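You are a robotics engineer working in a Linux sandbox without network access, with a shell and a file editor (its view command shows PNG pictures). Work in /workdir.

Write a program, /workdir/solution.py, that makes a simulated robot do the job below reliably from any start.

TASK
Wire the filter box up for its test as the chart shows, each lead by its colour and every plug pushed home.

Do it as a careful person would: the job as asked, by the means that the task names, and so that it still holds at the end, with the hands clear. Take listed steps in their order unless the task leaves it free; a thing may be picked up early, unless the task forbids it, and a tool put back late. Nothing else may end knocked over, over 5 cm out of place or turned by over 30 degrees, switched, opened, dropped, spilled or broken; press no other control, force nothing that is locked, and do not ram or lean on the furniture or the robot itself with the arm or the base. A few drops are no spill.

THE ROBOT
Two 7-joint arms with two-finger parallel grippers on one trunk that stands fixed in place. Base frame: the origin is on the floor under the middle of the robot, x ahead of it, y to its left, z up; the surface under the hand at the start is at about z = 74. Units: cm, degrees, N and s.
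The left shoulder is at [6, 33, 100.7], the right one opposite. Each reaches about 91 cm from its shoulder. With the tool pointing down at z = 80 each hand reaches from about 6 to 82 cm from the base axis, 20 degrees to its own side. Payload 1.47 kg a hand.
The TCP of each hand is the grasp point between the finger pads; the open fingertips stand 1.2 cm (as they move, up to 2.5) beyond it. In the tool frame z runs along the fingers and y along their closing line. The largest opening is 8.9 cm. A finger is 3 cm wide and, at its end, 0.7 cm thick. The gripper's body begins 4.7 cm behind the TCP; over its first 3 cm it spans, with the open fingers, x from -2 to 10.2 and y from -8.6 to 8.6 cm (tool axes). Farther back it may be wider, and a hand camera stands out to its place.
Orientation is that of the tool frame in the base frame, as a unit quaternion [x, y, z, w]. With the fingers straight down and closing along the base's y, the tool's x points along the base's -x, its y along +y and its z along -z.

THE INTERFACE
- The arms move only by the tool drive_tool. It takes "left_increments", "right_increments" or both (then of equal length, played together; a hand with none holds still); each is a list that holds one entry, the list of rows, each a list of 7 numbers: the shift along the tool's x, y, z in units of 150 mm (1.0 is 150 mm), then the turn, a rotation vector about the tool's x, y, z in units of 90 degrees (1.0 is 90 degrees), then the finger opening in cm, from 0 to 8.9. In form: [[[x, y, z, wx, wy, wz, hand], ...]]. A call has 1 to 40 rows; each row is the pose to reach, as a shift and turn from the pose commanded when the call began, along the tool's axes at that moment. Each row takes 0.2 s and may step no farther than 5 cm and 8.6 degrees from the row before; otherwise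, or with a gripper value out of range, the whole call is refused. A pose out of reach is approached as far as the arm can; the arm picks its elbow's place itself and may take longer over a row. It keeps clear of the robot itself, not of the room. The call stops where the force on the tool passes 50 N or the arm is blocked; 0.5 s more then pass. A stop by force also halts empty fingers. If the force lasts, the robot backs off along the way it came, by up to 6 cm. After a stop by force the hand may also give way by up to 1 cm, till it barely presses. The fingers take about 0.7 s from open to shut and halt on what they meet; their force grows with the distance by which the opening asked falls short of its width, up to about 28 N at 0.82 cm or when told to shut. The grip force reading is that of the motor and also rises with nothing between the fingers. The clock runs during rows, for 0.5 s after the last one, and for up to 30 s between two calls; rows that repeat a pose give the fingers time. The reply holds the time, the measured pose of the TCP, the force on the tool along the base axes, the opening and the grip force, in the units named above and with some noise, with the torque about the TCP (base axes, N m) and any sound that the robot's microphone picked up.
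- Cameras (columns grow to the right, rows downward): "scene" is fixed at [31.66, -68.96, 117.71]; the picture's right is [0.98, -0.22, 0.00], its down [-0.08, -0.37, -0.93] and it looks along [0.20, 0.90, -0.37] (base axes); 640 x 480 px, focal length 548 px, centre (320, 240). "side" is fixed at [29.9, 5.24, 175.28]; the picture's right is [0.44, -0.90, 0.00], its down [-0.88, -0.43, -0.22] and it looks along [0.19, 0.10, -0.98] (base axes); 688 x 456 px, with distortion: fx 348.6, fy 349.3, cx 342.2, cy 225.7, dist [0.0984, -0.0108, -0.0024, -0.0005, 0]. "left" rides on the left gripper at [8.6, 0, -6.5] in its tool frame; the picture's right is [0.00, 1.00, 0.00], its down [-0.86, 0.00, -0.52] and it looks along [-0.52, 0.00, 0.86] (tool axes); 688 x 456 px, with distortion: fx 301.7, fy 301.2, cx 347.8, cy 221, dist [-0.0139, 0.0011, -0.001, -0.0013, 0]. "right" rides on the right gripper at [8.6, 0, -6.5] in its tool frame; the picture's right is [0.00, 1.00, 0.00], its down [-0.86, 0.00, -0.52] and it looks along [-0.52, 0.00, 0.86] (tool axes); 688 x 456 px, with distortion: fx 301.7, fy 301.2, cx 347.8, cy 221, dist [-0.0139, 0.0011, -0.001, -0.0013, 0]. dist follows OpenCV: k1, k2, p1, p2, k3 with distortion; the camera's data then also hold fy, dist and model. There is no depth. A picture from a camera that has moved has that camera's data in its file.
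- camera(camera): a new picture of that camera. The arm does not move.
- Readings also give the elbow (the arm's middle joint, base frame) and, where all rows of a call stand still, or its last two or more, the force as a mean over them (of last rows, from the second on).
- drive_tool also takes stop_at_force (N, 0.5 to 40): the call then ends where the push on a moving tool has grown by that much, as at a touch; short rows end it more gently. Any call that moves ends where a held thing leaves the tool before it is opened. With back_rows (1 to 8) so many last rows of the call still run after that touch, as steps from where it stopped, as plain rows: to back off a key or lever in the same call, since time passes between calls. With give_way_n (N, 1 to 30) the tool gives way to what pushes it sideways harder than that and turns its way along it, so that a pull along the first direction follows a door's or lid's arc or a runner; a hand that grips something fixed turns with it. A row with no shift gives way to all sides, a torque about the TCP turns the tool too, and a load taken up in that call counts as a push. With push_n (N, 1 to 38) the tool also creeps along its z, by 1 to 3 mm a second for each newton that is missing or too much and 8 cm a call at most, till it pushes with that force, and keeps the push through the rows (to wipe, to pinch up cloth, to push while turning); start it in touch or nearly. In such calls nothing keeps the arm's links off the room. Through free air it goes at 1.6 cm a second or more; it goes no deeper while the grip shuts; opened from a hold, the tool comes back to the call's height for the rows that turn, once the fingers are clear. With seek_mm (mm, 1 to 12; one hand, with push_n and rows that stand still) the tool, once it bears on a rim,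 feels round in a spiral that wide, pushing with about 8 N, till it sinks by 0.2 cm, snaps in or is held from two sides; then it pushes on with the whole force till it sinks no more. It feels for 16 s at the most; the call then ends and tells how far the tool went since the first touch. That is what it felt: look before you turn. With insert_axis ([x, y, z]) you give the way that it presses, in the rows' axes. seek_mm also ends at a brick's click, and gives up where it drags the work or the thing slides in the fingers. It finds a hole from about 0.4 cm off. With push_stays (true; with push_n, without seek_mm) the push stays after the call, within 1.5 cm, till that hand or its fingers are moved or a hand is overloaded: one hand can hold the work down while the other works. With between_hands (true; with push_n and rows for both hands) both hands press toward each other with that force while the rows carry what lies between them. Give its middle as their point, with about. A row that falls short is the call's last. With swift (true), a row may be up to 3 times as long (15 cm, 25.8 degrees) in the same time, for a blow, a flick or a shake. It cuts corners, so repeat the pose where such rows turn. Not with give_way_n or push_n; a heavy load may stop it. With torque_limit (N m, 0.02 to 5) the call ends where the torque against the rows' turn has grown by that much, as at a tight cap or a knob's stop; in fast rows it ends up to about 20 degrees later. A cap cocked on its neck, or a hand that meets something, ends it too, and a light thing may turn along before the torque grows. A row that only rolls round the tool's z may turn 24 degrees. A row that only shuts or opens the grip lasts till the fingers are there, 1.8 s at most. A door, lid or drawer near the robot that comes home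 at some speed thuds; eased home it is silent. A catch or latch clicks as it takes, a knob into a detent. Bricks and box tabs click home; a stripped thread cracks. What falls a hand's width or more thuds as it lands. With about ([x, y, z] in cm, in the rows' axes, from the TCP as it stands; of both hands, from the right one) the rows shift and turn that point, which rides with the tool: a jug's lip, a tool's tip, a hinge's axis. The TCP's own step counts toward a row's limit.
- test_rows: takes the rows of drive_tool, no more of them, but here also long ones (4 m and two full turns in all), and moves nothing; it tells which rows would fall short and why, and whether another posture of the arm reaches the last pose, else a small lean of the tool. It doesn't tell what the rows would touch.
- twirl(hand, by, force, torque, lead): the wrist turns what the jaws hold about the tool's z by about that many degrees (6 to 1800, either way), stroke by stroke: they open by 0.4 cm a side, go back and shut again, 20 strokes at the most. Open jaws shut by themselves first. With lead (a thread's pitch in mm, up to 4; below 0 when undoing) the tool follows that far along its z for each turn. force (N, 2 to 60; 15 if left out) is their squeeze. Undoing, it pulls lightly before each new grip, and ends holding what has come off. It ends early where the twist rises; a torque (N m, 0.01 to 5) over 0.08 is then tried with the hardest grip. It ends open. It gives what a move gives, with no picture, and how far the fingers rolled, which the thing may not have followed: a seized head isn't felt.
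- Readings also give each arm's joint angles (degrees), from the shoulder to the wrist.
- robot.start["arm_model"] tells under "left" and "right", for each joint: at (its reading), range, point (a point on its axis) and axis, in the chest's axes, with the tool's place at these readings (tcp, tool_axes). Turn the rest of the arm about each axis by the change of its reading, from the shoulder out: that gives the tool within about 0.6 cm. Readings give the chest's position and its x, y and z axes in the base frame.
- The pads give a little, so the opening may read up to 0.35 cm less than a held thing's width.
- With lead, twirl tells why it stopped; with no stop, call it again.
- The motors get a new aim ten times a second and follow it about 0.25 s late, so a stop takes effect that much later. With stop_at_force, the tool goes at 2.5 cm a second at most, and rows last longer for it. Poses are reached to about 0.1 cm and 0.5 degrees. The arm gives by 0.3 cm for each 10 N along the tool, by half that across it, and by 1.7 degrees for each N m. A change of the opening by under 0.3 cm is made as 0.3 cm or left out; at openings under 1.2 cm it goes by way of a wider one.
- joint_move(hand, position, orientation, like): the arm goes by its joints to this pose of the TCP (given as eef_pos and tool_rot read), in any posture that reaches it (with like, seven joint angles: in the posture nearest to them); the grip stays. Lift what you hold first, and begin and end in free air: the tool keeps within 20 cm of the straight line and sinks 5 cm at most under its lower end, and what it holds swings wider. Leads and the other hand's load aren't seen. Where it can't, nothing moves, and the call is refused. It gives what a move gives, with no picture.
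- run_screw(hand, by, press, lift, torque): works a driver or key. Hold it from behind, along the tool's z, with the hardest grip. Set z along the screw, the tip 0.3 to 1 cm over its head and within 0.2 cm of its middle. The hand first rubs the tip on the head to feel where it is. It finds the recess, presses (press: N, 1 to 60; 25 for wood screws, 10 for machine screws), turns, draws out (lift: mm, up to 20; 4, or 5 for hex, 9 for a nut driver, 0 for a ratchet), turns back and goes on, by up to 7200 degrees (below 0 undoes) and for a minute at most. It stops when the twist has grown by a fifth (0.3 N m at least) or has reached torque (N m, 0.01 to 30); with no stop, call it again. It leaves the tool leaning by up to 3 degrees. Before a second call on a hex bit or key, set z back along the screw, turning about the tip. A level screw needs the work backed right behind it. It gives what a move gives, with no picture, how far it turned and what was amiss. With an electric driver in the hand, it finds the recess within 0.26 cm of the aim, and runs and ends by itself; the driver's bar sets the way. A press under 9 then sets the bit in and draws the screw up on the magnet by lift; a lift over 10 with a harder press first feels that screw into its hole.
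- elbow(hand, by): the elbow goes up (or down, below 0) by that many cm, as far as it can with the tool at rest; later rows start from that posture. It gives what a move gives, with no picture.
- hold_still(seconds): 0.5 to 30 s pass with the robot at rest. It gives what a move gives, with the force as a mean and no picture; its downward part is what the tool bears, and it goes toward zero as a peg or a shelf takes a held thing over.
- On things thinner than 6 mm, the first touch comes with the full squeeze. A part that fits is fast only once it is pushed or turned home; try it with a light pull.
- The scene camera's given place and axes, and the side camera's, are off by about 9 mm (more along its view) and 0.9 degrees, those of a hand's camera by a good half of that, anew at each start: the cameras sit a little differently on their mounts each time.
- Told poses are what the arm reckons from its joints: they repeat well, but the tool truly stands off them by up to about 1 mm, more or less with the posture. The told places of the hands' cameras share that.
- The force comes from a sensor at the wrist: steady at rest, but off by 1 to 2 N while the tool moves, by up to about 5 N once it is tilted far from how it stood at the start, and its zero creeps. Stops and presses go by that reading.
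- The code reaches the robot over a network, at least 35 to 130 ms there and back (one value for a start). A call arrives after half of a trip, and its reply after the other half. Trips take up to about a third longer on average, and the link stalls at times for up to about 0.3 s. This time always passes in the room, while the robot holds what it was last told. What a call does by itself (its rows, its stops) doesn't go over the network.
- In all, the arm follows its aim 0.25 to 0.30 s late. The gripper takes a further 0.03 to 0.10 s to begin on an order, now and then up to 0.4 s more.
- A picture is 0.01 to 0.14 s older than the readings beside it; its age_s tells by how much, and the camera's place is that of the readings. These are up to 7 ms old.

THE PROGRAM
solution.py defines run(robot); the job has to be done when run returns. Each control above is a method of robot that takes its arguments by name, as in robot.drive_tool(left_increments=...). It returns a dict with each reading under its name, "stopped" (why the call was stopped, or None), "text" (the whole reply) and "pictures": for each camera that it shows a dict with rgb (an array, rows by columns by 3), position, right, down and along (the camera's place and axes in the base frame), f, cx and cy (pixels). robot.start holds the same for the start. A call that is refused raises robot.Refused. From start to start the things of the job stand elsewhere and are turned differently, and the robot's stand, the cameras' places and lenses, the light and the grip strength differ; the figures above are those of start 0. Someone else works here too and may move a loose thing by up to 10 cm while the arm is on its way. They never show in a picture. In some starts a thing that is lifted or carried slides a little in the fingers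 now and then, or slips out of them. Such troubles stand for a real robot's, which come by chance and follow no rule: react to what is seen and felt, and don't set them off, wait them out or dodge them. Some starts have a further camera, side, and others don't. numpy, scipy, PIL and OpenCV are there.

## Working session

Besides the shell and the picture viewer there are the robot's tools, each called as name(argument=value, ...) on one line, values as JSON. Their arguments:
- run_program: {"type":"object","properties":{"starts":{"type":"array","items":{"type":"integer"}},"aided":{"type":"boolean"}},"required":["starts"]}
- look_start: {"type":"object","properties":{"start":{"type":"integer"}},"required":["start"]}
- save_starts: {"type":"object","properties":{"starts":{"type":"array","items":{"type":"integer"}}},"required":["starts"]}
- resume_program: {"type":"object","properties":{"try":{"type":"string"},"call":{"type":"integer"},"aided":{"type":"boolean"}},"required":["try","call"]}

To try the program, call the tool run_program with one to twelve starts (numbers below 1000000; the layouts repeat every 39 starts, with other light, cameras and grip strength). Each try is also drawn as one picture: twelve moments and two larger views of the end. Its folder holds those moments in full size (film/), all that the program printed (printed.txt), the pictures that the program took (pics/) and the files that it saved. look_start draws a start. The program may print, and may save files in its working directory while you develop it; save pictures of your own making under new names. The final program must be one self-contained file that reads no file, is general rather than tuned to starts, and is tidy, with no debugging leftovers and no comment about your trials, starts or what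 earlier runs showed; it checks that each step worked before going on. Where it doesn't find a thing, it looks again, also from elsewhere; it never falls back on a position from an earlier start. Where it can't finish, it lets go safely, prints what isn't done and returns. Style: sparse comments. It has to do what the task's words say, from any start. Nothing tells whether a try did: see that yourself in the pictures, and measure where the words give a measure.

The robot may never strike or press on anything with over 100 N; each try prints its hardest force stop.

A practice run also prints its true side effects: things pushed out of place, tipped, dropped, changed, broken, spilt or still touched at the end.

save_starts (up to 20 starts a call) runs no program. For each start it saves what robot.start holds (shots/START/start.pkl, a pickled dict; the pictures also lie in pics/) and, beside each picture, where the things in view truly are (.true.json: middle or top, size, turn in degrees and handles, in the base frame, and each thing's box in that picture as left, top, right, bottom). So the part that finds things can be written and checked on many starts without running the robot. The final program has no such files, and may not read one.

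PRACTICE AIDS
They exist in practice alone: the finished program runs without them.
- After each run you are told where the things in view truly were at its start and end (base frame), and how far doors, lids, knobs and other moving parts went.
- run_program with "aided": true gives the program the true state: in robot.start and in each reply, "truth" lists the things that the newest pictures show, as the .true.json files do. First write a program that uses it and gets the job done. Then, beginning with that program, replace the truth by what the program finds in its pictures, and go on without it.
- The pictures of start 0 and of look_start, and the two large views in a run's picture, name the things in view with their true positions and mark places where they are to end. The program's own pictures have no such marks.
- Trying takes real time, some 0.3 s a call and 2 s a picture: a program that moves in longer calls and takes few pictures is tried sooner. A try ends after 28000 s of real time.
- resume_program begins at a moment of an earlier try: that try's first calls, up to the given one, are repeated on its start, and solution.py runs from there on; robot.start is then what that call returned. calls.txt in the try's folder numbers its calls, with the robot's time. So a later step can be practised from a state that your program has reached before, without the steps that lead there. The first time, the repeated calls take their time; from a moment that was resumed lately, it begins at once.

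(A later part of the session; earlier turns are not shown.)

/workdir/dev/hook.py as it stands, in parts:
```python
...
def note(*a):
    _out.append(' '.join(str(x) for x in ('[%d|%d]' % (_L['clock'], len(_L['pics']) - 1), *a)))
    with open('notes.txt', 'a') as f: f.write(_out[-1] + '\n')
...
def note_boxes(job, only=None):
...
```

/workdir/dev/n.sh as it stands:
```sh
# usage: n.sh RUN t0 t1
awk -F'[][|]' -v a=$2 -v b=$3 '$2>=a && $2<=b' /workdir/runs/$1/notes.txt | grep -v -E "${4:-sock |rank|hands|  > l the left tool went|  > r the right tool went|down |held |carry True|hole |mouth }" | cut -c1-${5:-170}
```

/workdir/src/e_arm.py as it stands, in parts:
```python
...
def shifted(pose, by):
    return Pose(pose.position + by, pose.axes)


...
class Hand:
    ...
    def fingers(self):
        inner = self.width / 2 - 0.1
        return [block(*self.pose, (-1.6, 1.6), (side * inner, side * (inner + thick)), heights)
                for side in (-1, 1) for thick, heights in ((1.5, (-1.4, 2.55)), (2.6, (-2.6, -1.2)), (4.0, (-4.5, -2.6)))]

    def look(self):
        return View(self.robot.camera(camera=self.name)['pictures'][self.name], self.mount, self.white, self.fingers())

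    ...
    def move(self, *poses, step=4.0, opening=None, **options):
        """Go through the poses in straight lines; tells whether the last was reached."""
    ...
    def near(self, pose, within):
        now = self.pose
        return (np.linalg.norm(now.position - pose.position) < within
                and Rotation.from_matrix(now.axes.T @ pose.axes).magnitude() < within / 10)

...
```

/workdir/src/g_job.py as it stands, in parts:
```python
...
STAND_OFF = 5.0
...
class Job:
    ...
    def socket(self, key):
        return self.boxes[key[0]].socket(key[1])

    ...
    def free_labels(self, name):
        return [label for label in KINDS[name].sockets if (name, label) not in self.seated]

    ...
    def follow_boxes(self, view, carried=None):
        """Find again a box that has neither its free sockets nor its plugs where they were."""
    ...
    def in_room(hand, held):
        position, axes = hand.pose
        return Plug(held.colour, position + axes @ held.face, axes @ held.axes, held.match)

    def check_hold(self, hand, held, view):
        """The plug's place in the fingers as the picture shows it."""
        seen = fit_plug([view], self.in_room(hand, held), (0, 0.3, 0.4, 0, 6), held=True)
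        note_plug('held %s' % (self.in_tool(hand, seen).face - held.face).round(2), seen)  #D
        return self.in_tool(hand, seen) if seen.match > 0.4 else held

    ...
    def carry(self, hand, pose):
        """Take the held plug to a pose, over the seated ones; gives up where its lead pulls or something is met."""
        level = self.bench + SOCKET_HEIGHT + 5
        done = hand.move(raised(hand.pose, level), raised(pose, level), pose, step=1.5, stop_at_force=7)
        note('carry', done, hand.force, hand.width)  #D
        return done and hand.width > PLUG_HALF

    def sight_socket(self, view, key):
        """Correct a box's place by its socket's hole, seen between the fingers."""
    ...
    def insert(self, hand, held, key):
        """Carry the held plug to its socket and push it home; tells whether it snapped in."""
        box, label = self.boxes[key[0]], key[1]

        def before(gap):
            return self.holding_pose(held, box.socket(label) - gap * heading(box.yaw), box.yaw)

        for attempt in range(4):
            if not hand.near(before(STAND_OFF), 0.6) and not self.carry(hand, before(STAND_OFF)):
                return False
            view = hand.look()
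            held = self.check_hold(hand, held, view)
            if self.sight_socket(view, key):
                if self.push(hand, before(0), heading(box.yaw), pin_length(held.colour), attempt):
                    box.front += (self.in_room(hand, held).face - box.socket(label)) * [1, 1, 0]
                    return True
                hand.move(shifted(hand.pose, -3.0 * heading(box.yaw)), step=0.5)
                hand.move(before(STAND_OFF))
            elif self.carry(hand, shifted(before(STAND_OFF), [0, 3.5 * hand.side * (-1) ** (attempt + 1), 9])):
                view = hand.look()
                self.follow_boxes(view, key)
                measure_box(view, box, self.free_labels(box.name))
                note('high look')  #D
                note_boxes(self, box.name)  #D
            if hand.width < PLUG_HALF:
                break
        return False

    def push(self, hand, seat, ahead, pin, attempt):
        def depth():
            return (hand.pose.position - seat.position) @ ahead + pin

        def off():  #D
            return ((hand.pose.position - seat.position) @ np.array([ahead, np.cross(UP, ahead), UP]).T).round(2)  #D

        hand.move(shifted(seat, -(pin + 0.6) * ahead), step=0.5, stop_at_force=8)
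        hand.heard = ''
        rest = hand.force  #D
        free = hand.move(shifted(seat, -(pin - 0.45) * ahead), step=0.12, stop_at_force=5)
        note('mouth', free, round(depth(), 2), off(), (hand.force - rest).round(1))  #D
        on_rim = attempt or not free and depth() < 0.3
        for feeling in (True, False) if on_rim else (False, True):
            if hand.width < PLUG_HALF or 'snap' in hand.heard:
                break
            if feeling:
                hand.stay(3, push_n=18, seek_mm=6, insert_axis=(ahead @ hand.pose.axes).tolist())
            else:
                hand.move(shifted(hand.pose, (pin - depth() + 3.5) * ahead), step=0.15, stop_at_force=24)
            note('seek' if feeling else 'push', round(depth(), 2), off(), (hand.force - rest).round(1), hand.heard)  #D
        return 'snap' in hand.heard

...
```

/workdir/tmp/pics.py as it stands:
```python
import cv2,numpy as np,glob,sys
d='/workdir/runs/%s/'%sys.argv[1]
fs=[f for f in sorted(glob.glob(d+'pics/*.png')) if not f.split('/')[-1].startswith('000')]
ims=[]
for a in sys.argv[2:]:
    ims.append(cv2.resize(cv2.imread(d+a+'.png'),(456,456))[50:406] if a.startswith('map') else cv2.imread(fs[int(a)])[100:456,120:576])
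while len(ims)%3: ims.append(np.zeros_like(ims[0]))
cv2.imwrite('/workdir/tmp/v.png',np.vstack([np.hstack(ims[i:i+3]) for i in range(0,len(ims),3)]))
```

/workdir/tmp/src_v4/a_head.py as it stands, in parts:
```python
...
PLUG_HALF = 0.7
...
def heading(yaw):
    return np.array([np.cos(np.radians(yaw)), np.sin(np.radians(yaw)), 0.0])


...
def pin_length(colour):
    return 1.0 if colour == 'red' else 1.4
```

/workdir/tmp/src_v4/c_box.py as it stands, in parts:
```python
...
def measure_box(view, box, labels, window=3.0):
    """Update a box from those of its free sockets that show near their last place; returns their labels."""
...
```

```bash
cd /workdir && python tmp/pics.py 031_start1181 23 25 34 57 24 26 && bash dev/n.sh 031_start1181 0 260 "sock |rank|hands|  > " | head -70
```

```text
[1|0] found scope [ 57.6 -12.4  78.2] -1
[1|0] found generator [ 57.4 -31.   78.2] -1
[6|2] travel right [ 42. -20. 100.] as is 0.9 best 0.5 [  26.78  -26.88   -4.3   140.24   -7.94   55.72 -153.39]
[14|3] found filter [57.7  5.7 78.2] -1
[14|3] found supply [57.9 18.4 78.2] 0
[44|12] travel right [ 46. -26.  88.] as is 1.5 best 0.1 [  71.73  -35.2   -59.33  137.06  -26.49   54.97 -155.72]
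[49|13] travel right [ 46. -25.  85.] as is 100.0 best 0.1 [  45.24  -34.44  -35.16  156.4   -60.87   27.86 -121.75]
[56|15] cal 68 [0.13 0.31 0.52] {'left': array([ 0.29,  0.1 , -0.38,  0.68,  0.66, -0.17]), 'right': array([-1.17, -0.29, -0.44, -0.13, -0.5 , -0.61])} 74.048649394235 [1
[56|15] box scope [ 56.99 -14.    78.25] -0.0 
[56|15] box generator [ 57.   -32.47  78.25] -0.0 
[56|15] box filter [57.02  3.98 78.25] -0.1 
[56|15] box supply [57.02 16.48 78.25] 0.3 
[56|15] travel left [42. 29. 96.] as is 2.6 best 0.7 [   9.64  -24.14   -2.27  142.72   -2.91   56.67 -160.97]
[65|16] chart {('generator', 'SYNC'): 'blue', ('generator', 'OUT'): 'green', ('scope', 'TRIG'): 'blue', ('scope', 'CH A'): 'yellow', ('filter', 'IN'): 'green', ('filter',
[69|17] loose y(46,1,-13) g(42,-13,33) g(46,-19,32) b(51,-31,8)
[71|18] loose y(46,1,-13) g(42,-13,33) g(46,-19,32) b(52,-38,9) b(51,-31,8)
[75|19] loose r(49,12,0) y(46,1,-13) y(47,8,-17) g(42,-13,32) g(46,-19,32) b(52,-38,9) b(51,-31,8)
[78|20] loose r(50,19,-3) r(49,12,0) y(46,1,-13) y(47,8,-16) g(42,-13,32) g(46,-19,32) b(52,-38,9) b(51,-31,8)
[78|20] cross [29.1 13.5] yellow 1.00 89 red 0.00 100
[78|20] cross [33.1 12.5] red 0.72 80 yellow 0.00 69
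[78|20] crossed ('filter', '9V') ('filter', 'OUT') True
[78|20] == ('generator', 'OUT') green [ 45.8 -18.8  74.7] 32 right ('generator', 'OUT')
[81|20] travel right [ 44. -20.  85.] as is 100.3 best 0.0 [  82.79  -46.56  -57.38  142.53  -45.36   57.88 -159.92]
[84|21] loose r(50,19,-3) r(49,12,0) y(46,1,-13) y(47,8,-16) g(46,-19,33) g(42,-13,33) b(52,-38,9) b(51,-31,8)
[84|21] hover [ 45.73 -18.78  74.75] y33 p0.0 m0.91 
[84|21] grip c0.0 turn 0 open 2.8 behind 1.9 screened 0 firm 1
[90|21] down [ 0.03  0.01 -0.07] [0.1 0.3 0.1]
[91|22] shut w1.40 [-1.85  0.06  2.89] [ 45.71 -18.74  74.66] y33 p-1.9 m0.77 
[100|22] carry True [ 0.6  0.  -0.2] 1.4
[100|23] held [ 0.01 -0.02  0.05] [ 52.01 -28.47  78.21] y0 p1.0 m0.74 
[100|23] no hole
[105|23] carry True [ 0.2  0.1 -0.2] 1.4
[105|24] high look
[105|24] box generator [ 57.02 -32.49  78.25] -0.0 
[110|24] carry True [ 0.2  0.2 -0.2] 1.4
[110|25] held [-0.01  0.02 -0.03] [ 52.05 -28.52  78.16] y0 p-0.1 m0.74 
[110|25] no hole
[116|25] carry True [ 0.1  0.3 -0.2] 1.4
[116|26] high look
[116|26] box generator [ 57.01 -32.54  78.25] -0.0 
[121|26] carry True [ 0.2  0.1 -0.2] 1.4
[121|27] held [-0.02  0.01 -0.06] [ 52.05 -28.58  78.29] y0 p0.4 m0.70 
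[121|27] no hole
[126|27] carry True [ 0.2  0.1 -0.1] 1.4
[126|28] high look
[126|28] box generator [ 57.   -32.49  78.25] -0.1 
[131|28] carry True [ 0.2 -0.1 -0.1] 1.4
[131|29] held [ 0.01 -0.    0.04] [ 51.98 -28.5   78.16] y0 p-0.6 m0.75 
[131|29] no hole
[136|29] carry True [ 0.1  0.3 -0.2] 1.4
[136|30] high look
[136|30] box generator [ 57.02 -32.52  78.25] -0.1 
[144|30] carry True [ 0.3  0.3 -0.1] 1.4
[146|30] put back [0.02 0.06 0.05]
[149|30] NOT YET ('generator', 'OUT')
[157|31] loose r(50,19,-3) r(49,12,0) y(47,8,-18) y(46,1,-13) g(42,-12,53) g(46,-19,40) b(52,-38,9) b(51,-31,9)
[157|31] == ('generator', 'SYNC') blue [ 52.1 -37.6  74.7] 9 right ('generator', 'SYNC')
[162|32] loose r(50,19,-3) r(49,12,0) y(47,8,-18) y(46,1,-13) g(42,-12,53) g(46,-19,40) b(52,-38,10) b(51,-31,9)
[162|32] hover [ 52.18 -37.63  74.75] y10 p0.0 m0.92 
[162|32] grip c0.0 turn 0 open 2.8 behind 1.9 screened 0 firm 1
[167|32] down [ 0.08 -0.03  0.06] [ 0.2  0.4 -0.1]
[169|33] shut w1.40 [-1.81  0.03  3.03] [ 52.22 -37.62  74.64] y10 p-0.8 m0.74 
[174|33] carry True [ 0.3  0.  -0.3] 1.4
[174|34] held [-0.01  0.08 -0.03] [ 52.07 -35.33  78.29] y0 p0.9 m0.65 
[174|34] no hole
[179|34] carry True [ 0.1  0.4 -0.4] 1.4
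[179|35] high look
[179|35] box generator [ 57.04 -32.52  78.25] -0.0 
[184|35] carry True [ 0.2  0.2 -0.1] 1.4
[184|36] held [-0.   -0.05 -0.01] [ 51.99 -35.6   78.24] y0 p-0.6 m0.67 
```

View /workdir/tmp/v.png

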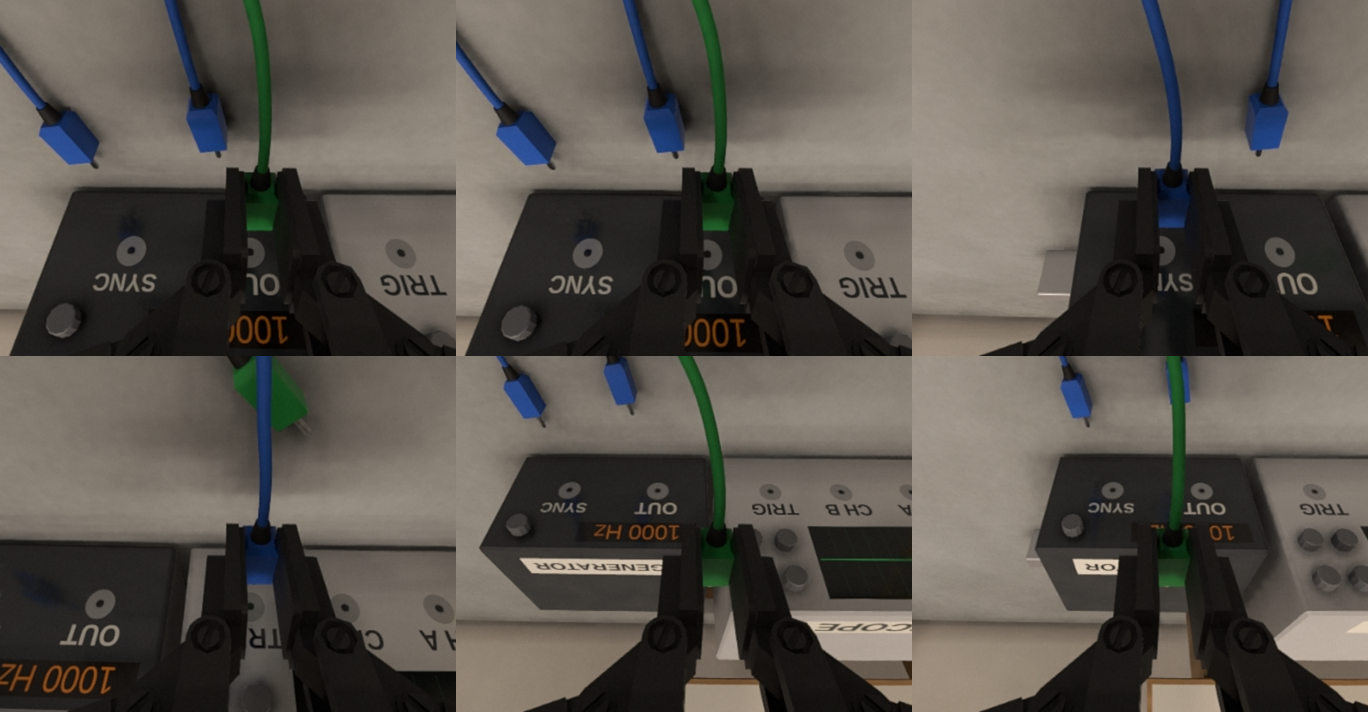

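```bash
cd /workdir && cat src/d_plug.py src/dz_lead.py src/f_grip.py
```

```text
# ---------------------------------------------------------------- plugs

def rod(*sections):
    """Points of a round part along a plug's axis, from (distance ahead of the body's front, radius) pairs."""
    turn = np.radians(np.arange(0, 360, 30))
    return np.array([[x, r * np.cos(a), r * np.sin(a)] for x, r in sections for a in turn])


BODY = np.array([[x, y * r, z * r] for x, r in ((0, PLUG_HALF), (-2.6, PLUG_HALF), (-3.0, 0.5))
                 for y in (-1, 1) for z in (-1, 1)])
BOOT = rod((-3.0, 0.42), (-3.8, 0.28))
STUB = rod((-3.8, 0.2), (-4.8, 0.2))
PIN = rod((0.0, 0.2), (1.4, 0.2))
CORD = rod((-4.4, 0.3), (-7.0, 0.9))


class Plug:
    """A plug; face is the middle of its body's front, and the pin points along the first of its axes."""

    def __init__(self, colour, face, axes, match=0.0):
        self.colour, self.face, self.axes, self.match = colour, np.array(face, float), axes, match
        self.yaw = np.degrees(np.arctan2(axes[1, 0], axes[0, 0]))
        self.pitch = np.degrees(np.arcsin(axes[2, 0]))
        self.middle = self.at(-1.5)

    def at(self, ahead):
        return self.face + ahead * self.axes[:, 0]

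    def part(self, points):
        return self.face + points @ self.axes.T

    def moved(self, change):
        """Shifted along its own axes, then turned about its middle by yaw and pitch."""
        axes = self.axes @ frame(change[3], change[4])
        return Plug(self.colour, self.middle + self.axes @ change[:3] + 1.5 * axes[:, 0], axes)


def inside(outline, pixels, edge=2.0):
    """How far each pixel is inside a convex outline, 0 to 1 across an edge that many pixels wide."""
    edges = np.roll(outline, -1, 0) - outline
    normals = edges[:, ::-1] * [1, -1] / np.maximum(np.linalg.norm(edges, axis=1, keepdims=True), 1e-6)
    return np.clip(0.5 - (pixels @ normals.T - np.sum(normals * outline, 1)).max(1) / edge, 0, 1)


def silhouette(view, plug, pixels, edge=2.0):
    body, boot, stub = (inside(view.outline(plug.part(part)), pixels, edge) for part in (BODY, BOOT, STUB))
    if (view.place - plug.at(-3.0)) @ plug.axes[:, 0] < 0:
        return np.maximum(np.minimum(body, 1 - boot), stub)
    return np.maximum(body, np.minimum(stub, 1 - boot))


def evidence(view, plug, margin, spacing):
    """Pixels round a plug, how far they have its colour, and their weight: none where another lead may hide it."""
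    outline = view.outline(plug.part(np.r_[BODY, BOOT]))
    scale = view.scale(plug.middle)
    low = np.maximum(outline.min(0) - margin * scale, 0).astype(int)
    high = np.minimum(outline.max(0) + margin * scale, view.rgb.shape[1::-1]).astype(int)
    stride = int(spacing * scale) + 1
    rows, columns = (a.ravel() for a in np.mgrid[low[1]:high[1]:stride, low[0]:high[0]:stride])
    weight = np.clip(1 - 2 * view.others(plug.colour)[rows, columns], 0, 1)
    return np.c_[columns, rows].astype(float), view.mask(plug.colour)[rows, columns], weight


class Sighting:
    """A plug's colour in one picture, near a first guess; softness widens the edges for a coarse fit."""

    def __init__(self, view, guess, softness, spacing, held):
        self.view, self.edge = view, max(2.0, softness * view.scale(guess.middle))
        self.pixels, self.seen, weight = evidence(view, guess, 0.5 + softness, spacing)
        self.weight = np.maximum(weight, held) * (inside(view.outline(guess.part(CORD)), self.pixels) < 0.5)
        self.amount = self.seen.sum()

    def errors(self, plug):
        return 4 * self.weight * (silhouette(self.view, plug, self.pixels, self.edge) - self.seen) / self.amount ** 0.25

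    def match(self, plug):
        model = silhouette(self.view, plug, self.pixels)
        near = inside(self.view.outline(plug.part((BODY + [1.5, 0, 0]) * [1.25, 1.5, 1.5] - [1.5, 0, 0])), self.pixels)
        return float(self.weight @ np.minimum(model, self.seen)
                     / max(self.weight @ np.maximum(model, self.seen * near), 0.6 * model.sum(), 1))


def fit_plug(views, plug, spread, held=False):
    """Fit a plug's outline to its colour. spread: how far it may be off along x, y, z, in yaw and in pitch."""
    spread = np.array(spread, float)
    probes = np.diag([0.004, 0.004, 0.004, 0.12, 0.12])[spread > 0]
    change = np.zeros(5)
    for softness, spacing in ((0.5, 0.12), (0.15, 0.06), (0.0, 0.035)):
        sightings = [Sighting(view, plug.moved(change), softness, spacing, held) for view in views]
        sightings = [sighting for sighting in sightings if sighting.amount > 12]
        if not sightings:
            return Plug(plug.colour, plug.face, plug.axes)

        def errors(trial):
            moved = plug.moved(trial)
            return np.concatenate([s.errors(moved) for s in sightings] + [trial[spread > 0] / spread[spread > 0]])

        for _ in range(6):
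            base = errors(change)
            slopes = np.array([errors(change + probe) - base for probe in probes]).T
            steps = np.linalg.lstsq(slopes, -base, rcond=None)[0]
            change = min((change + stretch * steps @ probes for stretch in (0.5, 1.2, 3)),
                         key=lambda trial: np.sum(errors(trial) ** 2))
            if np.abs(steps).max() < 1 + 8 * softness:
                break
    plug = plug.moved(change)
    plug.match = np.mean([sighting.match(plug) for sighting in sightings])
    return plug


def boot_darkness(view, plug):
    line = plug.at(-3.2)[None, None] + np.array([0, -0.15, -0.3])[None, :, None] * plug.axes[:, 0] + 0.1 * UP
    ahead = plug.at(0.4) + np.array([-0.5, 0.5])[None, :, None] * plug.axes[:, 1] + 0.3 * UP
    return 1 - float(np.median(view.sample(view.shade, line)) / max(view.sample(view.shade, ahead).max(), 1e-3))


def cord_shows(view, plug):
    behind = grid(plug.at(-5.2) - 0.2 * UP, plug.axes[:, 1], plug.axes[:, 0], 1.6, 1.6, 0.1)
    return float(view.sample(view.mask(plug.colour), behind).max(1).mean())


def overlaid(view, plug):
    """Whether another lead lies on a plug's body."""
    top = grid(plug.middle + PLUG_HALF * plug.axes[:, 2], plug.axes[:, 0], plug.axes[:, 1], 2.6, 1.0, 0.1)
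    return view.sample(view.others(plug.colour), top).mean() > 0.1


def find_plugs(view, colour, centre, depth, width, hidden, least):
    """Plugs of a colour that lie on the bench in an area; hidden marks pixels to leave out."""
    points = grid(centre, heading(90), heading(0), width + 4, depth + 4, 0.1)
    own, other = (cv2.GaussianBlur(view.sample(mask * ~hidden, points), (0, 0), 5.5)
                  for mask in (view.mask(colour), view.others(colour)))
    dense = cv2.GaussianBlur((own + 0.7 * other) * np.minimum(own / 0.35, 1), (0, 0), 3)
    tops = (dense == cv2.dilate(dense, np.ones((15, 15), np.uint8))) & (dense > 0.55)
    peaks = np.argwhere(tops[20:-20, 20:-20]) + 20
    plugs = []
    for row, column in sorted(peaks, key=lambda peak: -dense[tuple(peak)])[:6]:
        middle = points[row, column]
        if not view.shows(middle, 14) or any(np.linalg.norm(middle - plug.middle) < 1.6 for plug in plugs):
            continue
        guesses = [Plug(colour, middle + 1.45 * heading(yaw), frame(yaw)) for yaw in range(0, 360, 15)]
        pixels, seen, weight = evidence(view, guesses[0].moved([1, 0, 0, 0, 0]), 2.5, 0.12)
        first = min(guesses, key=lambda plug: weight @ (silhouette(view, plug, pixels) - seen) ** 2)
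        fits = [fit_plug([view], first.moved([0, 0, 0, turn, 0]), (2, 2, 0, 60, 0)) for turn in (0, 180)]
        best = max(fits, key=lambda plug: plug.match + 0.3 * boot_darkness(view, plug) + 0.2 * cord_shows(view, plug)
                   + 0.05 * plug.axes[0, 0])
        whole = view.shows(best.part(BODY), 2).all()
        if best.match > least and whole and all(np.linalg.norm(best.middle - plug.middle) > 1.2 for plug in plugs):
            plugs.append(best)
    return plugs


# ---------------------------------------------------------------- crossed leads

def trace_lead(views, first, second, bench):
    """The course of a lead that lies flat, from one plug to the other, and how well it shows at each point."""
    centre = np.r_[(first.at(-9)[:2] + second.at(-9)[:2]) / 2, bench + 0.3]
    points = grid(centre, heading(90), heading(0), 40, 40, 0.2)
    own, other, nearest = np.zeros(points.shape[:2]), np.zeros(points.shape[:2]), np.zeros(points.shape[:2])
    for view in views:
        scale = view.scale(points) * (view.sample(view.blind.astype(np.uint8), points, 1) == 0)
        own = np.where(scale > nearest, view.sample(view.mask(first.colour), points), own)
        other = np.where(scale > nearest, view.sample(view.others(first.colour), points), other)
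        nearest = np.maximum(nearest, scale)
    toll = np.where(nearest > 0, 1 + 60 * (1 - cv2.GaussianBlur(own, (0, 0), 0.7)) ** 2 * (1 - 0.75 * other), 8).ravel()
    cell = np.arange(own.size).reshape(own.shape)
    a, b = (np.concatenate([part.ravel() for part in parts]) for parts in (
        (cell[:-1], cell[:, :-1], cell[:-1, :-1], cell[:-1, 1:]), (cell[1:], cell[:, 1:], cell[1:, 1:], cell[1:, :-1])))
    points = points.reshape(-1, 3)[:, :2]
    graph = csr_matrix((np.linalg.norm(points[a] - points[b], axis=1) * (toll[a] + toll[b]), (a, b)), (own.size,) * 2)
    start, end = (np.linalg.norm(points - plug.at(-4.2)[:2], axis=1).argmin() for plug in (first, second))
    way, path = dijkstra(graph, directed=False, indices=end, return_predecessors=True)[1], [start]
    while path[-1] != end:
        path.append(way[path[-1]])
    ends = [np.array([plug.at(-back)[:2] for back in np.arange(0, 4.2, 0.2)]) for plug in (first, second)]
    course = np.r_[ends[0], points[path], ends[1][::-1]]
    shows = np.r_[np.full(len(ends[0]), 0.5), own.ravel()[path], np.full(len(ends[1]), 0.5)]
    return gaussian_filter1d(course, 2, axis=0, mode='nearest'), shows


def crossings(a, b):
    """Index pairs of the segments where two courses cross."""
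    def straddles(line, points):
        along, off = np.diff(line, axis=0)[:, None], points[None] - line[:-1, None]
        return np.diff(along[..., 0] * off[..., 1] > along[..., 1] * off[..., 0], axis=1)

    return np.argwhere(straddles(a, b) & straddles(b, a).T)


def crossed_ends(views, loose, bench):
    """For each two leads that cross: the plugs nearest to a crossing, the upper first, and whether the leads are linked."""
    leads = [(plugs, *trace_lead(views, *plugs, bench)) for plugs in loose.values() if len(plugs) == 2]
    found = []
    for pair in itertools.combinations(leads, 2):
        marks = []
        for places in crossings(pair[0][1], pair[1][1]):
            sides = [(shows[max(k - 4, 0):k + 6].min(), min(k, len(shows) - k), plugs[int(2 * k > len(shows))])
                     for k, (plugs, _, shows) in zip(places, pair)]
            lower, upper = sorted(sides, key=lambda side: side[0])
            marks.append((upper[1] + lower[1], upper[2], lower[2]))
            note('cross', pair[0][1][places[0]].round(1), upper[2].colour, '%.2f %d' % upper[:2], lower[2].colour, '%.2f %d' % lower[:2])  #D
        if marks:
            _, upper, lower = min(marks, key=lambda mark: mark[0])
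            found.append((upper, lower, any(mark[1].colour != upper.colour for mark in marks)))
    return found


# ---------------------------------------------------------------- choosing a grip

# behind: from the plug's face back to the fingertips' middle. A screened grip has a hanging lead in its way;
# with a firm one, the plug can be lifted and pushed home.
Grip = namedtuple('Grip', 'cost pose yaw opening behind screened firm')
GRIP_BEHIND_FACE = 1.9
OPEN = 2.8
RAISED = 1.55


def patch(length, width):
    return grid(np.zeros(3), heading(0), heading(90), length, width, 0.35).reshape(-1, 3)


def closeness(distance, margin):
    return np.clip(1 - distance / margin, 0, 1) ** 2


class Surroundings:
    """What lies round a loose plug, as maps of the distance to it, seen down the slant of the fingers."""
    SIZE, STEP = 26.0, 0.125

    def __init__(self, plug, others, views, bench, hanging, blue_box):
        self.plug, self.bench = plug, bench
        self.centre, self.axes = np.r_[plug.middle[:2], bench], frame(plug.yaw)
        self.slant = UP - np.tan(np.radians(TILT)) * self.axes[:, 0]
        floor = grid(self.centre, self.axes[:, 1], self.axes[:, 0], self.SIZE, self.SIZE, self.STEP)
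        maps = {name: np.zeros(floor.shape[:2], np.uint8) for name in ('own', 'plugs', 'cord', 'leads', 'raised')}
        for name, thing in [('own', plug)] + [('plugs', other) for other in others]:
            for part in (BODY, BOOT, STUB, PIN):
                points = thing.part(part)
                points = points - (points[:, 2:] - bench) * UP - (thing.middle[2] - bench - PLUG_HALF) * (self.slant - UP)
                cv2.fillConvexPoly(maps[name], cv2.convexHull(np.round(8 * self.cells(points)).astype(np.int32)), 1, shift=3)
        lying = [plug] + [other for other in others if other.middle[2] < bench + 2]
        leads = [view.leads(lying, blue_box) for view in views]
        for height in np.arange(0.25, 6.0, 0.27) if views else ():
            points = floor + height * self.slant
            hull = np.fmin.reduce([view.sample(image, points, np.nan) for view, image in zip(views, leads)])
            for colour, layer in zip(HUES, np.moveaxis(hull > 0.4, -1, 0)):
                own = colour == plug.colour
                if height < 2.0 or colour in hanging:
                    maps['cord' if own else 'leads'] |= layer & (height < (1.0 if own else 1.4))
                    maps['raised'] |= layer & (height > RAISED + 0.6 * own)
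        self.maps = {name: self.STEP * cv2.distanceTransform(1 - image, cv2.DIST_L2, 5).clip(0, 1e3)
                     for name, image in maps.items()}

    def cells(self, points):
        return ((points - self.centre) @ self.axes)[..., 1::-1] / self.STEP + round(self.SIZE / 2 / self.STEP)

    def gap(self, name, points):
        """The least distance from each row of points to a kind of thing."""
        cells = self.cells(points).astype(np.float32)
        return cv2.remap(self.maps[name], cells[..., 0], cells[..., 1], cv2.INTER_LINEAR,
                         borderMode=cv2.BORDER_REPLICATE).min(1)

    @staticmethod
    def fingertips(tips, yaw, opening):
        side = (opening / 2 + 0.35) * heading(90)
        return tips[:, None] + np.r_[patch(2.8, 0.7) + side, patch(2.8, 0.7) - side] @ frame(yaw).T

    def grips(self, missed):
        """Ways to take the plug, best first; missed are the grips that have failed."""
        behinds, asides = (a.ravel() for a in np.meshgrid(
            [-0.5, 0.0, 0.5, 1.0, 1.4, GRIP_BEHIND_FACE, 2.3, 2.7, 3.2, 4.8, 5.5, 6.3],
            [-0.8, -0.4, -0.2, 0, 0.2, 0.4, 0.8]))
        thin = behinds > 4.2
        covered = self.gap('raised', (self.centre + patch(3.5, 1.4) @ self.axes.T + 1.5 * self.axes[:, 0])[None]) < 0.1
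        grips = []
        for turn, opening in itertools.product((0, -12, 12, -25, 25, -40, 40), (1.5, 2.0, 2.4, OPEN, 3.5, 4.5)):
            yaw = self.plug.yaw + turn
            tips = self.centre + (1.5 - behinds[:, None]) * self.axes[:, 0] + asides[:, None] * heading(yaw + 90)
            fingers = self.fingertips(tips, yaw, opening)
            jaws = tips[:, None] + patch(2.8, opening) @ frame(yaw).T
            own, plugs, raised = (self.gap(name, fingers) for name in ('own', 'plugs', 'raised'))
            under = closeness(np.minimum(self.gap('leads', fingers), self.gap('cord', fingers)), 0.3)
            pinched, straddled, beside = (self.gap(name, jaws) < 0.1 for name in ('plugs', 'raised', 'leads'))
            screened = straddled | (raised < 0.15)
            firm = (behinds > 1.7) & (behinds < 2.8) & ~pinched & ~screened & ~covered
            costs = (4 * closeness(own, 0.45) + 3 * closeness(plugs, 0.45) + 4 * (plugs < 0.03) + 2.5 * pinched
                     + np.where(screened, 1.2, 3 * closeness(raised, 0.45))
                     + np.where(thin, 2 * (under + beside), 0.3 * under + (0.1 + screened) * beside)
                     + 1.2 * ~firm + 0.4 * thin + 0.15 * np.abs(behinds - GRIP_BEHIND_FACE) + 0.3 * np.abs(asides)
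                     + abs(turn) / 60 + 0.1 * abs(opening - OPEN))
            for old in missed:
                before = self.fingertips((old.pose.position + FINGER_REACH * old.pose.axes[:, 2])[None], old.yaw, old.opening)
                costs += 2 * np.exp(-np.mean(np.sum((fingers - before)[..., :2] ** 2, -1), 1) / 0.6)
            heights = np.where(thin, 0.52, np.where(beside | (under > 0), 0.87, 0.62))
            heights = np.maximum(heights, self.plug.middle[2] - self.bench - 0.3)
            for k in np.flatnonzero((own > 0.1) & (np.abs(asides) < opening / 2 - 0.5)):
                pose = tip_pose(tips[k] + heights[k] * UP, tool_axes(yaw))
                grips.append(Grip(costs[k], pose, yaw, opening, behinds[k], screened[k], firm[k]))
        return sorted(grips, key=lambda grip: grip.cost)

    def shifts(self, grip, towards):
        """Shifts along the bench that would leave the plug in the open, best first."""
        shifts = np.array([length * heading(way) for length in (3, 4.5, 6, 8) for way in range(0, 360, 20)])
        tip = (grip.pose.position + FINGER_REACH * grip.pose.axes[:, 2]) * [1, 1, 0] + self.bench * UP
        zone = (self.centre + shifts)[:, None] + patch(5.5, 3.5) @ self.axes.T
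        costs = 0.03 * np.linalg.norm(shifts, axis=1) + 0.04 * np.linalg.norm((self.centre + shifts - towards)[:, :2], axis=1)
        for name, weight in (('plugs', 2.0), ('raised', 2.5), ('leads', 0.7)):
            costs += weight * closeness(self.gap(name, zone), 2.5)
        for share in np.linspace(0.2, 1, 5):
            fingers = self.fingertips(tip + share * shifts, grip.yaw, 2 * PLUG_HALF)
            body = (self.centre + share * shifts)[:, None] + patch(3.0, 1.4) @ self.axes.T
            costs += 0.8 * closeness(self.gap('raised', fingers), 0.6)
            costs += 0.3 * closeness(np.minimum(self.gap('plugs', fingers), self.gap('plugs', body)), 0.4)
        return shifts[np.argsort(costs)]

    def open_above(self):
        return self.gap('raised', (self.centre + patch(6.0, 2.4) @ self.axes.T)[None])[0] > 0.3
```

```bash
cd /workdir && cat src/e_arm.py dev/hook.py dev/build.sh; for d in runs/031* runs/028*; do echo -n "$d "; grep -h ' cal ' $d/notes.txt | sed -E 's/.*left.: array\(\[([^]]*)\].*right.: array\(\[([^]]*)\].*/\1 | \2/' | tr -s ' ' | awk -F'[,|]' '{print $1,$2,$3," | ",$7,$8,$9}'; done
```

```text
# ---------------------------------------------------------------- arms

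Pose = namedtuple('Pose', 'position axes')
FINGER_REACH = 2.45
TILT = 15.0
TRAVEL_HEIGHT = 22.0


class Trouble(Exception):
    pass


def tool_axes(yaw, tilt=TILT, roll=0.0):
    """Fingers down and closing across the heading, their tips swung forward by tilt."""
    return frame(yaw, tilt, roll) * [-1, 1, -1]


def tip_pose(tip, axes):
    return Pose(tip - FINGER_REACH * axes[:, 2], axes)


def shifted(pose, by):
    return Pose(pose.position + by, pose.axes)


def raised(pose, z):
    return shifted(pose, max(z - pose.position[2], 0) * UP)


def between(poses, step, turn):
    """The poses after the first, joined by short straight steps."""
    steps = []
    for a, b in zip(poses, poses[1:]):
        twist = Rotation.from_matrix(a.axes.T @ b.axes).as_rotvec()
        count = int(max(np.linalg.norm(b.position - a.position) / step, np.degrees(np.linalg.norm(twist)) / turn)) + 1
        for share in np.arange(1, count + 1) / count:
            steps.append(Pose(a.position + share * (b.position - a.position),
                              a.axes @ Rotation.from_rotvec(share * twist).as_matrix()))
    return steps


class Arm:
    """Predicts, for many postures at once, how an arm follows a path with the least joint motion."""

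    def __init__(self, model, chest, chest_axes, side):
        self.zero, self.limits = np.array(model['at']), np.array(model['range']).T
        self.axis = np.array(model['axis']) @ chest_axes
        self.axis /= np.linalg.norm(self.axis, axis=1, keepdims=True)
        self.point = np.array(model['point']) @ chest_axes + chest
        self.tool = Pose(np.array(model['tcp']) @ chest_axes + chest, (np.array(model['tool_axes']) @ chest_axes).T)
        self.side = side
        self.elbow_room = np.inf

    def forward(self, joints):
        turn, shift = np.tile(np.eye(3), (len(joints), 1, 1)), np.zeros((len(joints), 3))
        axes, points = [], []
        for axis, point, angle in zip(self.axis, self.point, np.radians(joints - self.zero).T):
            axes.append(turn @ axis)
            points.append(turn @ point + shift)
            turn = turn @ Rotation.from_rotvec(angle[:, None] * axis).as_matrix()
            shift = points[-1] - turn @ point
        return turn @ self.tool.position + shift, turn @ self.tool.axes, np.stack(axes, 1), np.stack(points, 1)

    def approach(self, joints, pose, rounds, limited=True):
        for k in range(rounds + 1):
            position, turn, axes, points = self.forward(joints)
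            miss = np.c_[(pose.position - position) / 100,
                         Rotation.from_matrix(pose.axes @ turn.transpose(0, 2, 1)).as_rotvec()]
            if k == rounds:
                return joints, np.linalg.norm(miss * [100, 100, 100, 20, 20, 20], axis=1), points[:, 3]
            slopes = np.concatenate([np.cross(axes, position[:, None] - points) / 100, axes], 2)
            for _ in range(2):
                change = np.degrees(slopes @ np.linalg.solve(slopes.transpose(0, 2, 1) @ slopes + 1e-5 * np.eye(6),
                                                             miss[..., None]))[..., 0]
                if limited:
                    slopes = slopes * (np.clip(joints + change, *self.limits) == joints + change)[..., None]
            joints = joints + change * np.minimum(1, 25 / (np.abs(change).max(1, keepdims=True) + 1e-9))
            if limited:
                joints = np.clip(joints, *self.limits)

    def strain(self, joints, elbow):
        """Zero for an easy posture; grows near joint limits and with the elbow low, far in or near the wall."""
        margin = np.minimum(joints - self.limits[0], self.limits[1] - joints).min(1)
        out = self.side * elbow[:, 1]
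        return (np.maximum(15 - margin, 0) / 7 + np.maximum(out - self.elbow_room, 0) * 2
                + np.maximum(out - self.elbow_room + 5, 0) / 8 + np.maximum(14 - out, 0) / 3 + np.maximum(self.point[0, 2] + 18 - elbow[:, 2], 0) / 4)

    def path_cost(self, joints, poses):
        cost = np.zeros(len(joints))
        for pose in between(poses, 5.0, 12.0):
            joints, miss, elbow = self.approach(joints, pose, 3)
            cost = np.maximum(cost, self.strain(joints, elbow) + 100 * (miss > 0.3))
        return cost

    def clear_steps(self, joints, poses, slack):
        """How many of the poses the arm can surely pass with its elbow no more than slack beyond its room."""
        joints = start = joints[None]
        limit = max(self.elbow_room + slack, self.side * self.forward(joints)[3][0, 3, 1])
        for count, pose in enumerate(poses if limit < np.inf else ()):
            joints, _, elbow = self.approach(joints, pose, 2)
            doubt = max(np.abs(joints - start).max() / 3 - 3, 0) if count else 0
            if self.side * elbow[0, 1] + doubt > limit:
                return count
        return len(poses)

    def postures(self, joints, pose):
        seeds = joints + np.arange(-150, 151, 10)[:, None] * np.array([1, 0, -0.8, 0, 0, 0, 0])
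        found, miss, _ = self.approach(seeds, pose, 18, limited=False)
        found[:, ::2] = wrap(found[:, ::2])
        usable = (miss < 0.1) & np.all(np.clip(found, *self.limits) == found, 1) & (np.abs(found[:, 4]) < 100)
        return found[usable & (np.abs(found[:, 0]) < 115)]

    def best_posture(self, joints, poses):
        """The cost of a path from its best first posture, and that posture."""
        options = self.postures(joints, poses[0])
        if not len(options):
            return np.inf, None
        costs = self.path_cost(options, poses[:1] + poses) + np.abs(options - joints).max(1) / 600
        for share in (0.25, 0.5, 0.75):
            elbow = self.forward(joints + share * (options - joints))[3][:, 3]
            room = max(self.elbow_room, self.side * self.forward(joints[None])[3][0, 3, 1])
            costs += np.maximum(self.side * elbow[:, 1] - room, 0)
        return costs.min(), options[costs.argmin()]


class Hand:
    def __init__(self, robot, name, readings):
        self.robot, self.name, self.readings = robot, name, readings
        self.side = 1 if name == 'left' else -1
        self.arm = Arm(robot.start['arm_model'][name], np.array(readings['chest position']),
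                       np.array(readings['chest axes']), self.side)
        self.opening = min(self.width, 8.9)
        self.mount, self.white = np.zeros(6), None
        self.high = BENCH_GUESS + TRAVEL_HEIGHT
        self.heard = ''

    @property
    def pose(self):
        return Pose(np.array(self.readings[self.name + '_eef_pos'], float),
                    Rotation.from_quat(self.readings[self.name + '_tool_rot']).as_matrix())

    @property
    def joints(self):
        return np.array(self.readings[self.name + '_joint angles'], float)

    @property
    def force(self):
        return np.array(self.readings[self.name + '_ft_force'], float)

    @property
    def width(self):
        return float(self.readings[self.name + '_grip_width'])

    def fingers(self):
        inner = self.width / 2 - 0.1
        return [block(*self.pose, (-1.6, 1.6), (side * inner, side * (inner + thick)), heights)
                for side in (-1, 1) for thick, heights in ((1.5, (-1.4, 2.55)), (2.6, (-2.6, -1.2)), (4.0, (-4.5, -2.6)))]

    def look(self):
        return View(self.robot.camera(camera=self.name)['pictures'][self.name], self.mount, self.white, self.fingers())

    def take(self, reply):
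        self.readings.update(reply)
        self.heard += ' '.join(line for line in reply['text'].splitlines() if line.startswith('heard'))
        trace(self, reply)  #D
        return reply['stopped']

    def rows(self, poses):
        now = self.pose
        return [[*((pose.position - now.position) @ now.axes / 15).tolist(),
                 *(Rotation.from_matrix(now.axes.T @ pose.axes).as_rotvec(degrees=True) / 90).tolist(),
                 self.opening] for pose in poses]

    def drive(self, rows, **options):
        return self.take(self.robot.drive_tool(**{self.name + '_increments': [rows]}, **options))

    def stay(self, count, opening=None, **options):
        self.opening = self.opening if opening is None else opening
        return self.drive([[0.0] * 6 + [self.opening]] * count, **options)

    def shut(self):
        """In two stages, so that the fingers meet a plug slowly."""
        first, self.opening = min(self.opening, 2 * PLUG_HALF + 0.2), 0.0
        self.drive([[0.0] * 6 + [opening] for opening in (first, 0.0, 0.0, 0.0)])

    def move(self, *poses, step=4.0, opening=None, **options):
        """Go through the poses in straight lines; tells whether the last was reached."""
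        self.opening = self.opening if opening is None else opening
        steps = between([self.pose, *poses], step, 7.0)
        while steps:
            count = self.arm.clear_steps(self.joints, steps[:38], 1.0)
            if not count:
                note('swing', self.readings[self.name + '_elbow'], self.arm.elbow_room, self.joints)  #D
                self.take(self.robot.elbow(hand=self.name, by=25))
                count = self.arm.clear_steps(self.joints, steps[:38], 2.0)
                note('swung', self.readings[self.name + '_elbow'], count, len(steps))  #D
            if not count or self.drive(self.rows(steps[:count]), **options) or not self.near(steps[count - 1], 0.6):
                return False
            steps = steps[count:]
        return True

    def near(self, pose, within):
        now = self.pose
        return (np.linalg.norm(now.position - pose.position) < within
                and Rotation.from_matrix(now.axes.T @ pose.axes).magnitude() < within / 10)

    def cost(self, poses):
        return self.arm.best_posture(self.joints, [raised(poses[0], self.high), *poses])[0]

    def travel(self, pose, then=(), opening=None, direct=False):
        """Go to a pose, over the top unless direct, in a posture that also suits the poses to follow."""
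        lift, over = raised(self.pose, self.high), raised(pose, self.high)
        route = [pose] if direct else [lift, over, pose]
        as_it_is = self.arm.path_cost(self.joints[None], [self.pose, *route, *then])[0]
        if as_it_is > 0.8:
            cost, posture = self.arm.best_posture(self.joints, [over, pose, *then])
            note('travel', self.name, pose.position.round(), 'as is %.1f best %.1f' % (as_it_is, cost), posture)  #D
            if cost < as_it_is - 0.3:
                if not self.near(lift, 0.5):
                    self.move(lift, opening=opening)
                if self.pose.position[2] < self.high - 6:
                    return False
                try:
                    self.take(self.robot.joint_move(
                        hand=self.name, position=over.position.tolist(), like=posture.tolist(),
                        orientation=Rotation.from_matrix(over.axes).as_quat().tolist()))
                    route = [over, pose]
                except self.robot.Refused:
                    note('joint_move refused')  #D
                    if as_it_is > 4:
                        return False
            elif as_it_is > 6:
                return False
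        return self.move(*route, opening=opening)




# ---- development hooks
import pickle as _pk, time as _tm, traceback as _tb
_L = {'pics': [], 'truth': None, 'clock': 0}
np.set_printoptions(precision=2, suppress=True, linewidth=200, legacy='1.25')
_TN={'supply':'power unit','filter':'filter box','scope':'oscilloscope','generator':'signal generator'}
_out = []
def note(*a):
    _out.append(' '.join(str(x) for x in ('[%d|%d]' % (_L['clock'], len(_L['pics']) - 1), *a)))
    with open('notes.txt', 'a') as f: f.write(_out[-1] + '\n')
def note_socket(key, seated, match, gap, aside): note('sock', key, seated, 'm%.2f gap %.2f aside %.2f' % (match, gap, aside))
def note_grip(S, g):
    note('grip c%.1f turn %d open %.1f behind %.1f screened %d firm %d' % (g.cost, g.yaw - S.plug.yaw, g.opening, g.behind, g.screened, g.firm))
    if g.cost > 0.3:
        im = np.full(S.maps['own'].shape + (3,), 255, np.uint8)
        for n, c in (('leads', (200, 200, 120)), ('cord', (120, 220, 120)), ('raised', (0, 0, 255)), ('plugs', (90, 90, 90)), ('own', (0, 140, 0))):
            im[S.maps[n] < 0.01] = c
        im = cv2.resize(im, (456, 456), interpolation=0); k = 456 / len(S.maps['own'])
        tip = g.pose.position + FINGER_REACH * g.pose.axes[:, 2]
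        for c in S.cells(S.fingertips(tip[None], g.yaw, g.opening)[0]): cv2.circle(im, tuple(int(k * (v + 0.5)) for v in c), 1, (255, 0, 0), -1)
        cv2.imwrite('map%d.png' % (len(_L['pics']) - 1), im)
def trace(hand, reply):
    _L['clock'] = reply['clock']
    x = [l[:170] for l in reply['text'].split('\n') if not l.startswith(('left_', 'right_', 'left j', 'right j', 'chest', 'clock')) and l.strip() and not l.startswith(('heard: snap', 'stopped in row', 'stops so far')) or 'stopped' in l and 'as much as was asked' not in l]
    if hand.name == 'left' and reply['left_elbow'][1] > hand.arm.elbow_room + 1: x.append('ELBOW %.1f > %.1f' % (reply['left_elbow'][1], hand.arm.elbow_room))
    if x: note('  >', hand.name[0], ' / '.join(x))
def _tplugs(col):
    out = []
    for t in _L['truth'] or []:
        if t['name'] == col + ' plug' and 'yaw' in t:
            ax = frame(t['yaw'] + 90); p = Plug(col, np.array(t['centre']) + (1.4 if col == 'red' else 1.2) * ax[:, 0], ax); p.tilt = t.get('tilt'); out.append(p)
    return out
def _cmp(p):
    T = _tplugs(p.colour)
    if not T: return ''
    t = min(T, key=lambda t: np.linalg.norm(t.middle - p.middle))
    return 'err %s %d tilt %s' % (((p.face - t.face) @ t.axes).round(2), wrap(p.yaw - t.yaw), t.tilt)
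def note_plug(tag, p):
    note(tag, None) if p is None else note(tag, p.face.round(2), 'y%d p%.1f m%.2f' % (p.yaw, p.pitch, p.match), _cmp(p))
def note_loose(job):
    note('loose', ' '.join('%s(%.0f,%.0f,%d)' % (c[0], *p.face[:2], p.yaw) for c in HUES for p in job.loose[c]))
def note_boxes(job, only=None):
    for n, b in job.boxes.items():
        if only not in (None, n): continue
        e = ''
        for t in _L['truth'] or []:
            if t['name'] == _TN[n]:
                yaw = t['yaw'] + 90; f = np.array(t['centre']) - (6.0 if t['size'][1] < 12.5 else 5.55) * heading(yaw)
                e = 'err %s %.1f' % ((b.front - f)[:2].round(2), b.yaw - yaw)
        note('box', n, b.front.round(2), round(b.yaw, 1), e)
_look = Hand.look
def _look2(self):
    r = self.robot.camera(camera=self.name); p = dict(r['pictures'][self.name])
    _L['truth'] = r.get('truth')
    for t in _L['truth'] or []:
        if 'lead' in t['name'] and 'centre' in t:
            o = _L.setdefault('was', {}).get(t['name'])
            if o and np.linalg.norm(np.subtract(o['centre'], t['centre'])) > 2.0 and t['name'].split()[0] != _L.get('colour'):
                note('TRUTH lead', t['name'], np.subtract(t['centre'], o['centre']).round(1))
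            _L['was'][t['name']] = t
        if 'plug' not in t['name'] and 'lead' not in t['name'] and 'centre' in t:
            o = _L.setdefault('was', {}).get(t['name'])
            if o and (np.linalg.norm(np.subtract(o['centre'], t['centre'])) > 0.35 or abs(o.get('yaw', 0) - t.get('yaw', 0)) > 1.5):
                note('TRUTH moved', t['name'], np.subtract(t['centre'], o['centre']).round(1), o.get('yaw'), t.get('yaw'))
            _L['was'][t['name']] = t
    v = View(p, self.mount, self.white, self.fingers())
    p.pop('rgb'); p.update(cam=self.name, truth=_L['truth'], pose=tuple(self.pose), mount=self.mount, white=self.white, w=self.width)
    _L['pics'].append(p)
    return v
Hand.look = _look2
_connect = Job.connect
def _connect2(self, plug, key):
    _L['colour'] = plug.colour
    return _connect(self, plug, key)
Job.connect = _connect2
_run = run
def run(robot):
    t0 = _tm.time()
    try: _run(robot)
    except Exception: note(_tb.format_exc()); print(_tb.format_exc()[-600:])
    _pk.dump(_L['pics'], open('log.pkl', 'wb')); print('END', {w: sum(w in l for l in _out) for w in ('==', 'drag ', 'part ', 'caught', 'left the tool', 'TRUTH moved', 'pop', 'press gap', 'no hole', 'put back', 'regrip', 'leant', 'blocked', 'swing', 'lost box', 'BOX MOVED', 'GONE', 'seek') if any(w in l for l in _out)})
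_trace0 = trace
def trace(hand, reply):
    _trace0(hand, reply)
    _L['elbow'] = max(_L.get('elbow', -99), reply['left_elbow'][1])
_run2 = run
def run(robot):
    _run2(robot); note('max elbow', _L['elbow'])
cd /workdir
if [ "$1" = final ]; then python dev/final.py; else cat src/*.py dev/hook.py $1 > solution.py; fi
python -m py_compile solution.py && echo built
runs/031_start1173 -0.34  -0.26  0.07  |   -0.29  0.41  0.05
runs/031_start1175 -0.09  -0.19  -0.15  |   0.08  0.04  1.45
runs/031_start1178 -0.09  -0.42  1.87  |   0.3   0.06  0.92
runs/031_start1181  0.29  0.1   -0.38  |   -1.17  -0.29  -0.44
runs/031_start1182 -0.16  0.18  -0.02  |   0.24  0.26  0.56
runs/031_start1183  0.22  -0.12  -0.45  |   -0.33  0.52  1.13
runs/031_start1185  0.32  0.33  0.17  |   0.29  -0.11  0.78
runs/031_start1186 -0.62  -0.08  -0.5   |   0.3   0.08  -0.52
runs/031_start1187 -0.04  0.48  1.73  |   0.46  0.13  -0.5 
runs/031_start1190 -0.16  -0.18  -0.63  |   0.04  -0.29  -0.54
runs/031_start1197  0.04  -0.28  0.03  |   0.17  -0.82  0.08
runs/031_start1203 0.04  0.07  0.4   |   0.05  0.23  -0.98
runs/028_start780  0.13  -0.05  -0.43  |   0.26  0.02  0.27
runs/028_start781 -0.12  0.02  -0.11  |   -0.16  0.06  -0.13
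runs/028_start782  0.35  0.47  -1.17  |   -0.78  -0.14  -0.27
runs/028_start783  0.33  0.03  -0.3   |   0.39  -0.42  -1.18
runs/028_start784  0.76  0.24  -0.72  |   -0.47  -0.46  0.89
runs/028_start786  1.01  0.12  0.53  |   0.01  -0.87  -0.02
runs/028_start787 -0.05  -0.2   -0.37  |   -0.04  -0.03  0.72
runs/028_start788 -0.04  0.12  -0.81  |   0.17  0.26  -0.51
runs/028_start790 -0.49  -0.51  0.74  |   0.57  0.1   -0.25
runs/028_start794 -0.07  -0.71  -0.83  |   0.21  0.03  -0.04
```

```bash
cd /workdir && cp -r src tmp/src_v5 && python - <<'E'
p='src/g_job.py'
s=open(p).read()
old=s[s.index("        for attempt in range(4):\n            if not hand.near(before(STAND_OFF)"):s.index("    def push(self")]
new='''        def stand():
            # Off the socket's line as far as is needed for a camera that sits askew to see between the fingers.
            return shifted(before(STAND_OFF), 0.42 * hand.mount[0] * heading(box.yaw + 90))

        measured = []
        for attempt in range(4):
            if not hand.near(stand(), 0.6) and not self.carry(hand, stand()):
                return False
            view = hand.look()
            held = self.check_hold(hand, held, view)
            if self.sight_socket(view, key) or label in measured:
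                if self.push(hand, before(0), heading(box.yaw), pin_length(held.colour), attempt):
                    box.front += (self.in_room(hand, held).face - box.socket(label)) * [1, 1, 0]
                    return True
                hand.move(shifted(hand.pose, -3.0 * heading(box.yaw)), step=0.5)
                hand.move(stand())
                measured = []
            elif self.carry(hand, shifted(before(STAND_OFF), [0, 3.5 * hand.side * (-1) ** (attempt + 1), 9])):
                view = hand.look()
                self.follow_boxes(view, key)
                measured = measure_box(view, box, self.free_labels(box.name))
                note('high look', measured)  #D
                note_boxes(self, box.name)  #D
            if hand.width < PLUG_HALF:
                break
        return False

'''
s=s.replace(old,new)
open(p,'w').write(s)
E
bash dev/build.sh; grep -h -E "max elbow|leant" runs/031*/notes.txt; cat dev/final.py
```

```text
built
[470|62] max elbow 35.39
[512|62] max elbow 34.7
[458|59] max elbow 36.7
[2088|301] max elbow 34.71
[476|61] max elbow 34.12
[475|62] max elbow 45.01
[560|70] max elbow 34.61
[493|62] max elbow 42.51
[551|72] max elbow 44.0
[454|61] max elbow 55.1
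[613|76] max elbow 43.21
[485|60] max elbow 35.79
import glob, re
s = ''.join(open(f).read() for f in sorted(glob.glob('/workdir/src/*.py')))
s = ''.join(l for l in s.splitlines(True) if not l.rstrip().endswith('#D'))
s = re.sub(r'\n\n\n(?= )', '\n\n', s)
s = re.sub(r'\n{4,}', '\n\n\n', s).rstrip() + '\n'
assert 'note(' not in s.replace('_note(', '') and 'trace(' not in s
open('/workdir/solution.py', 'w').write(s)
```

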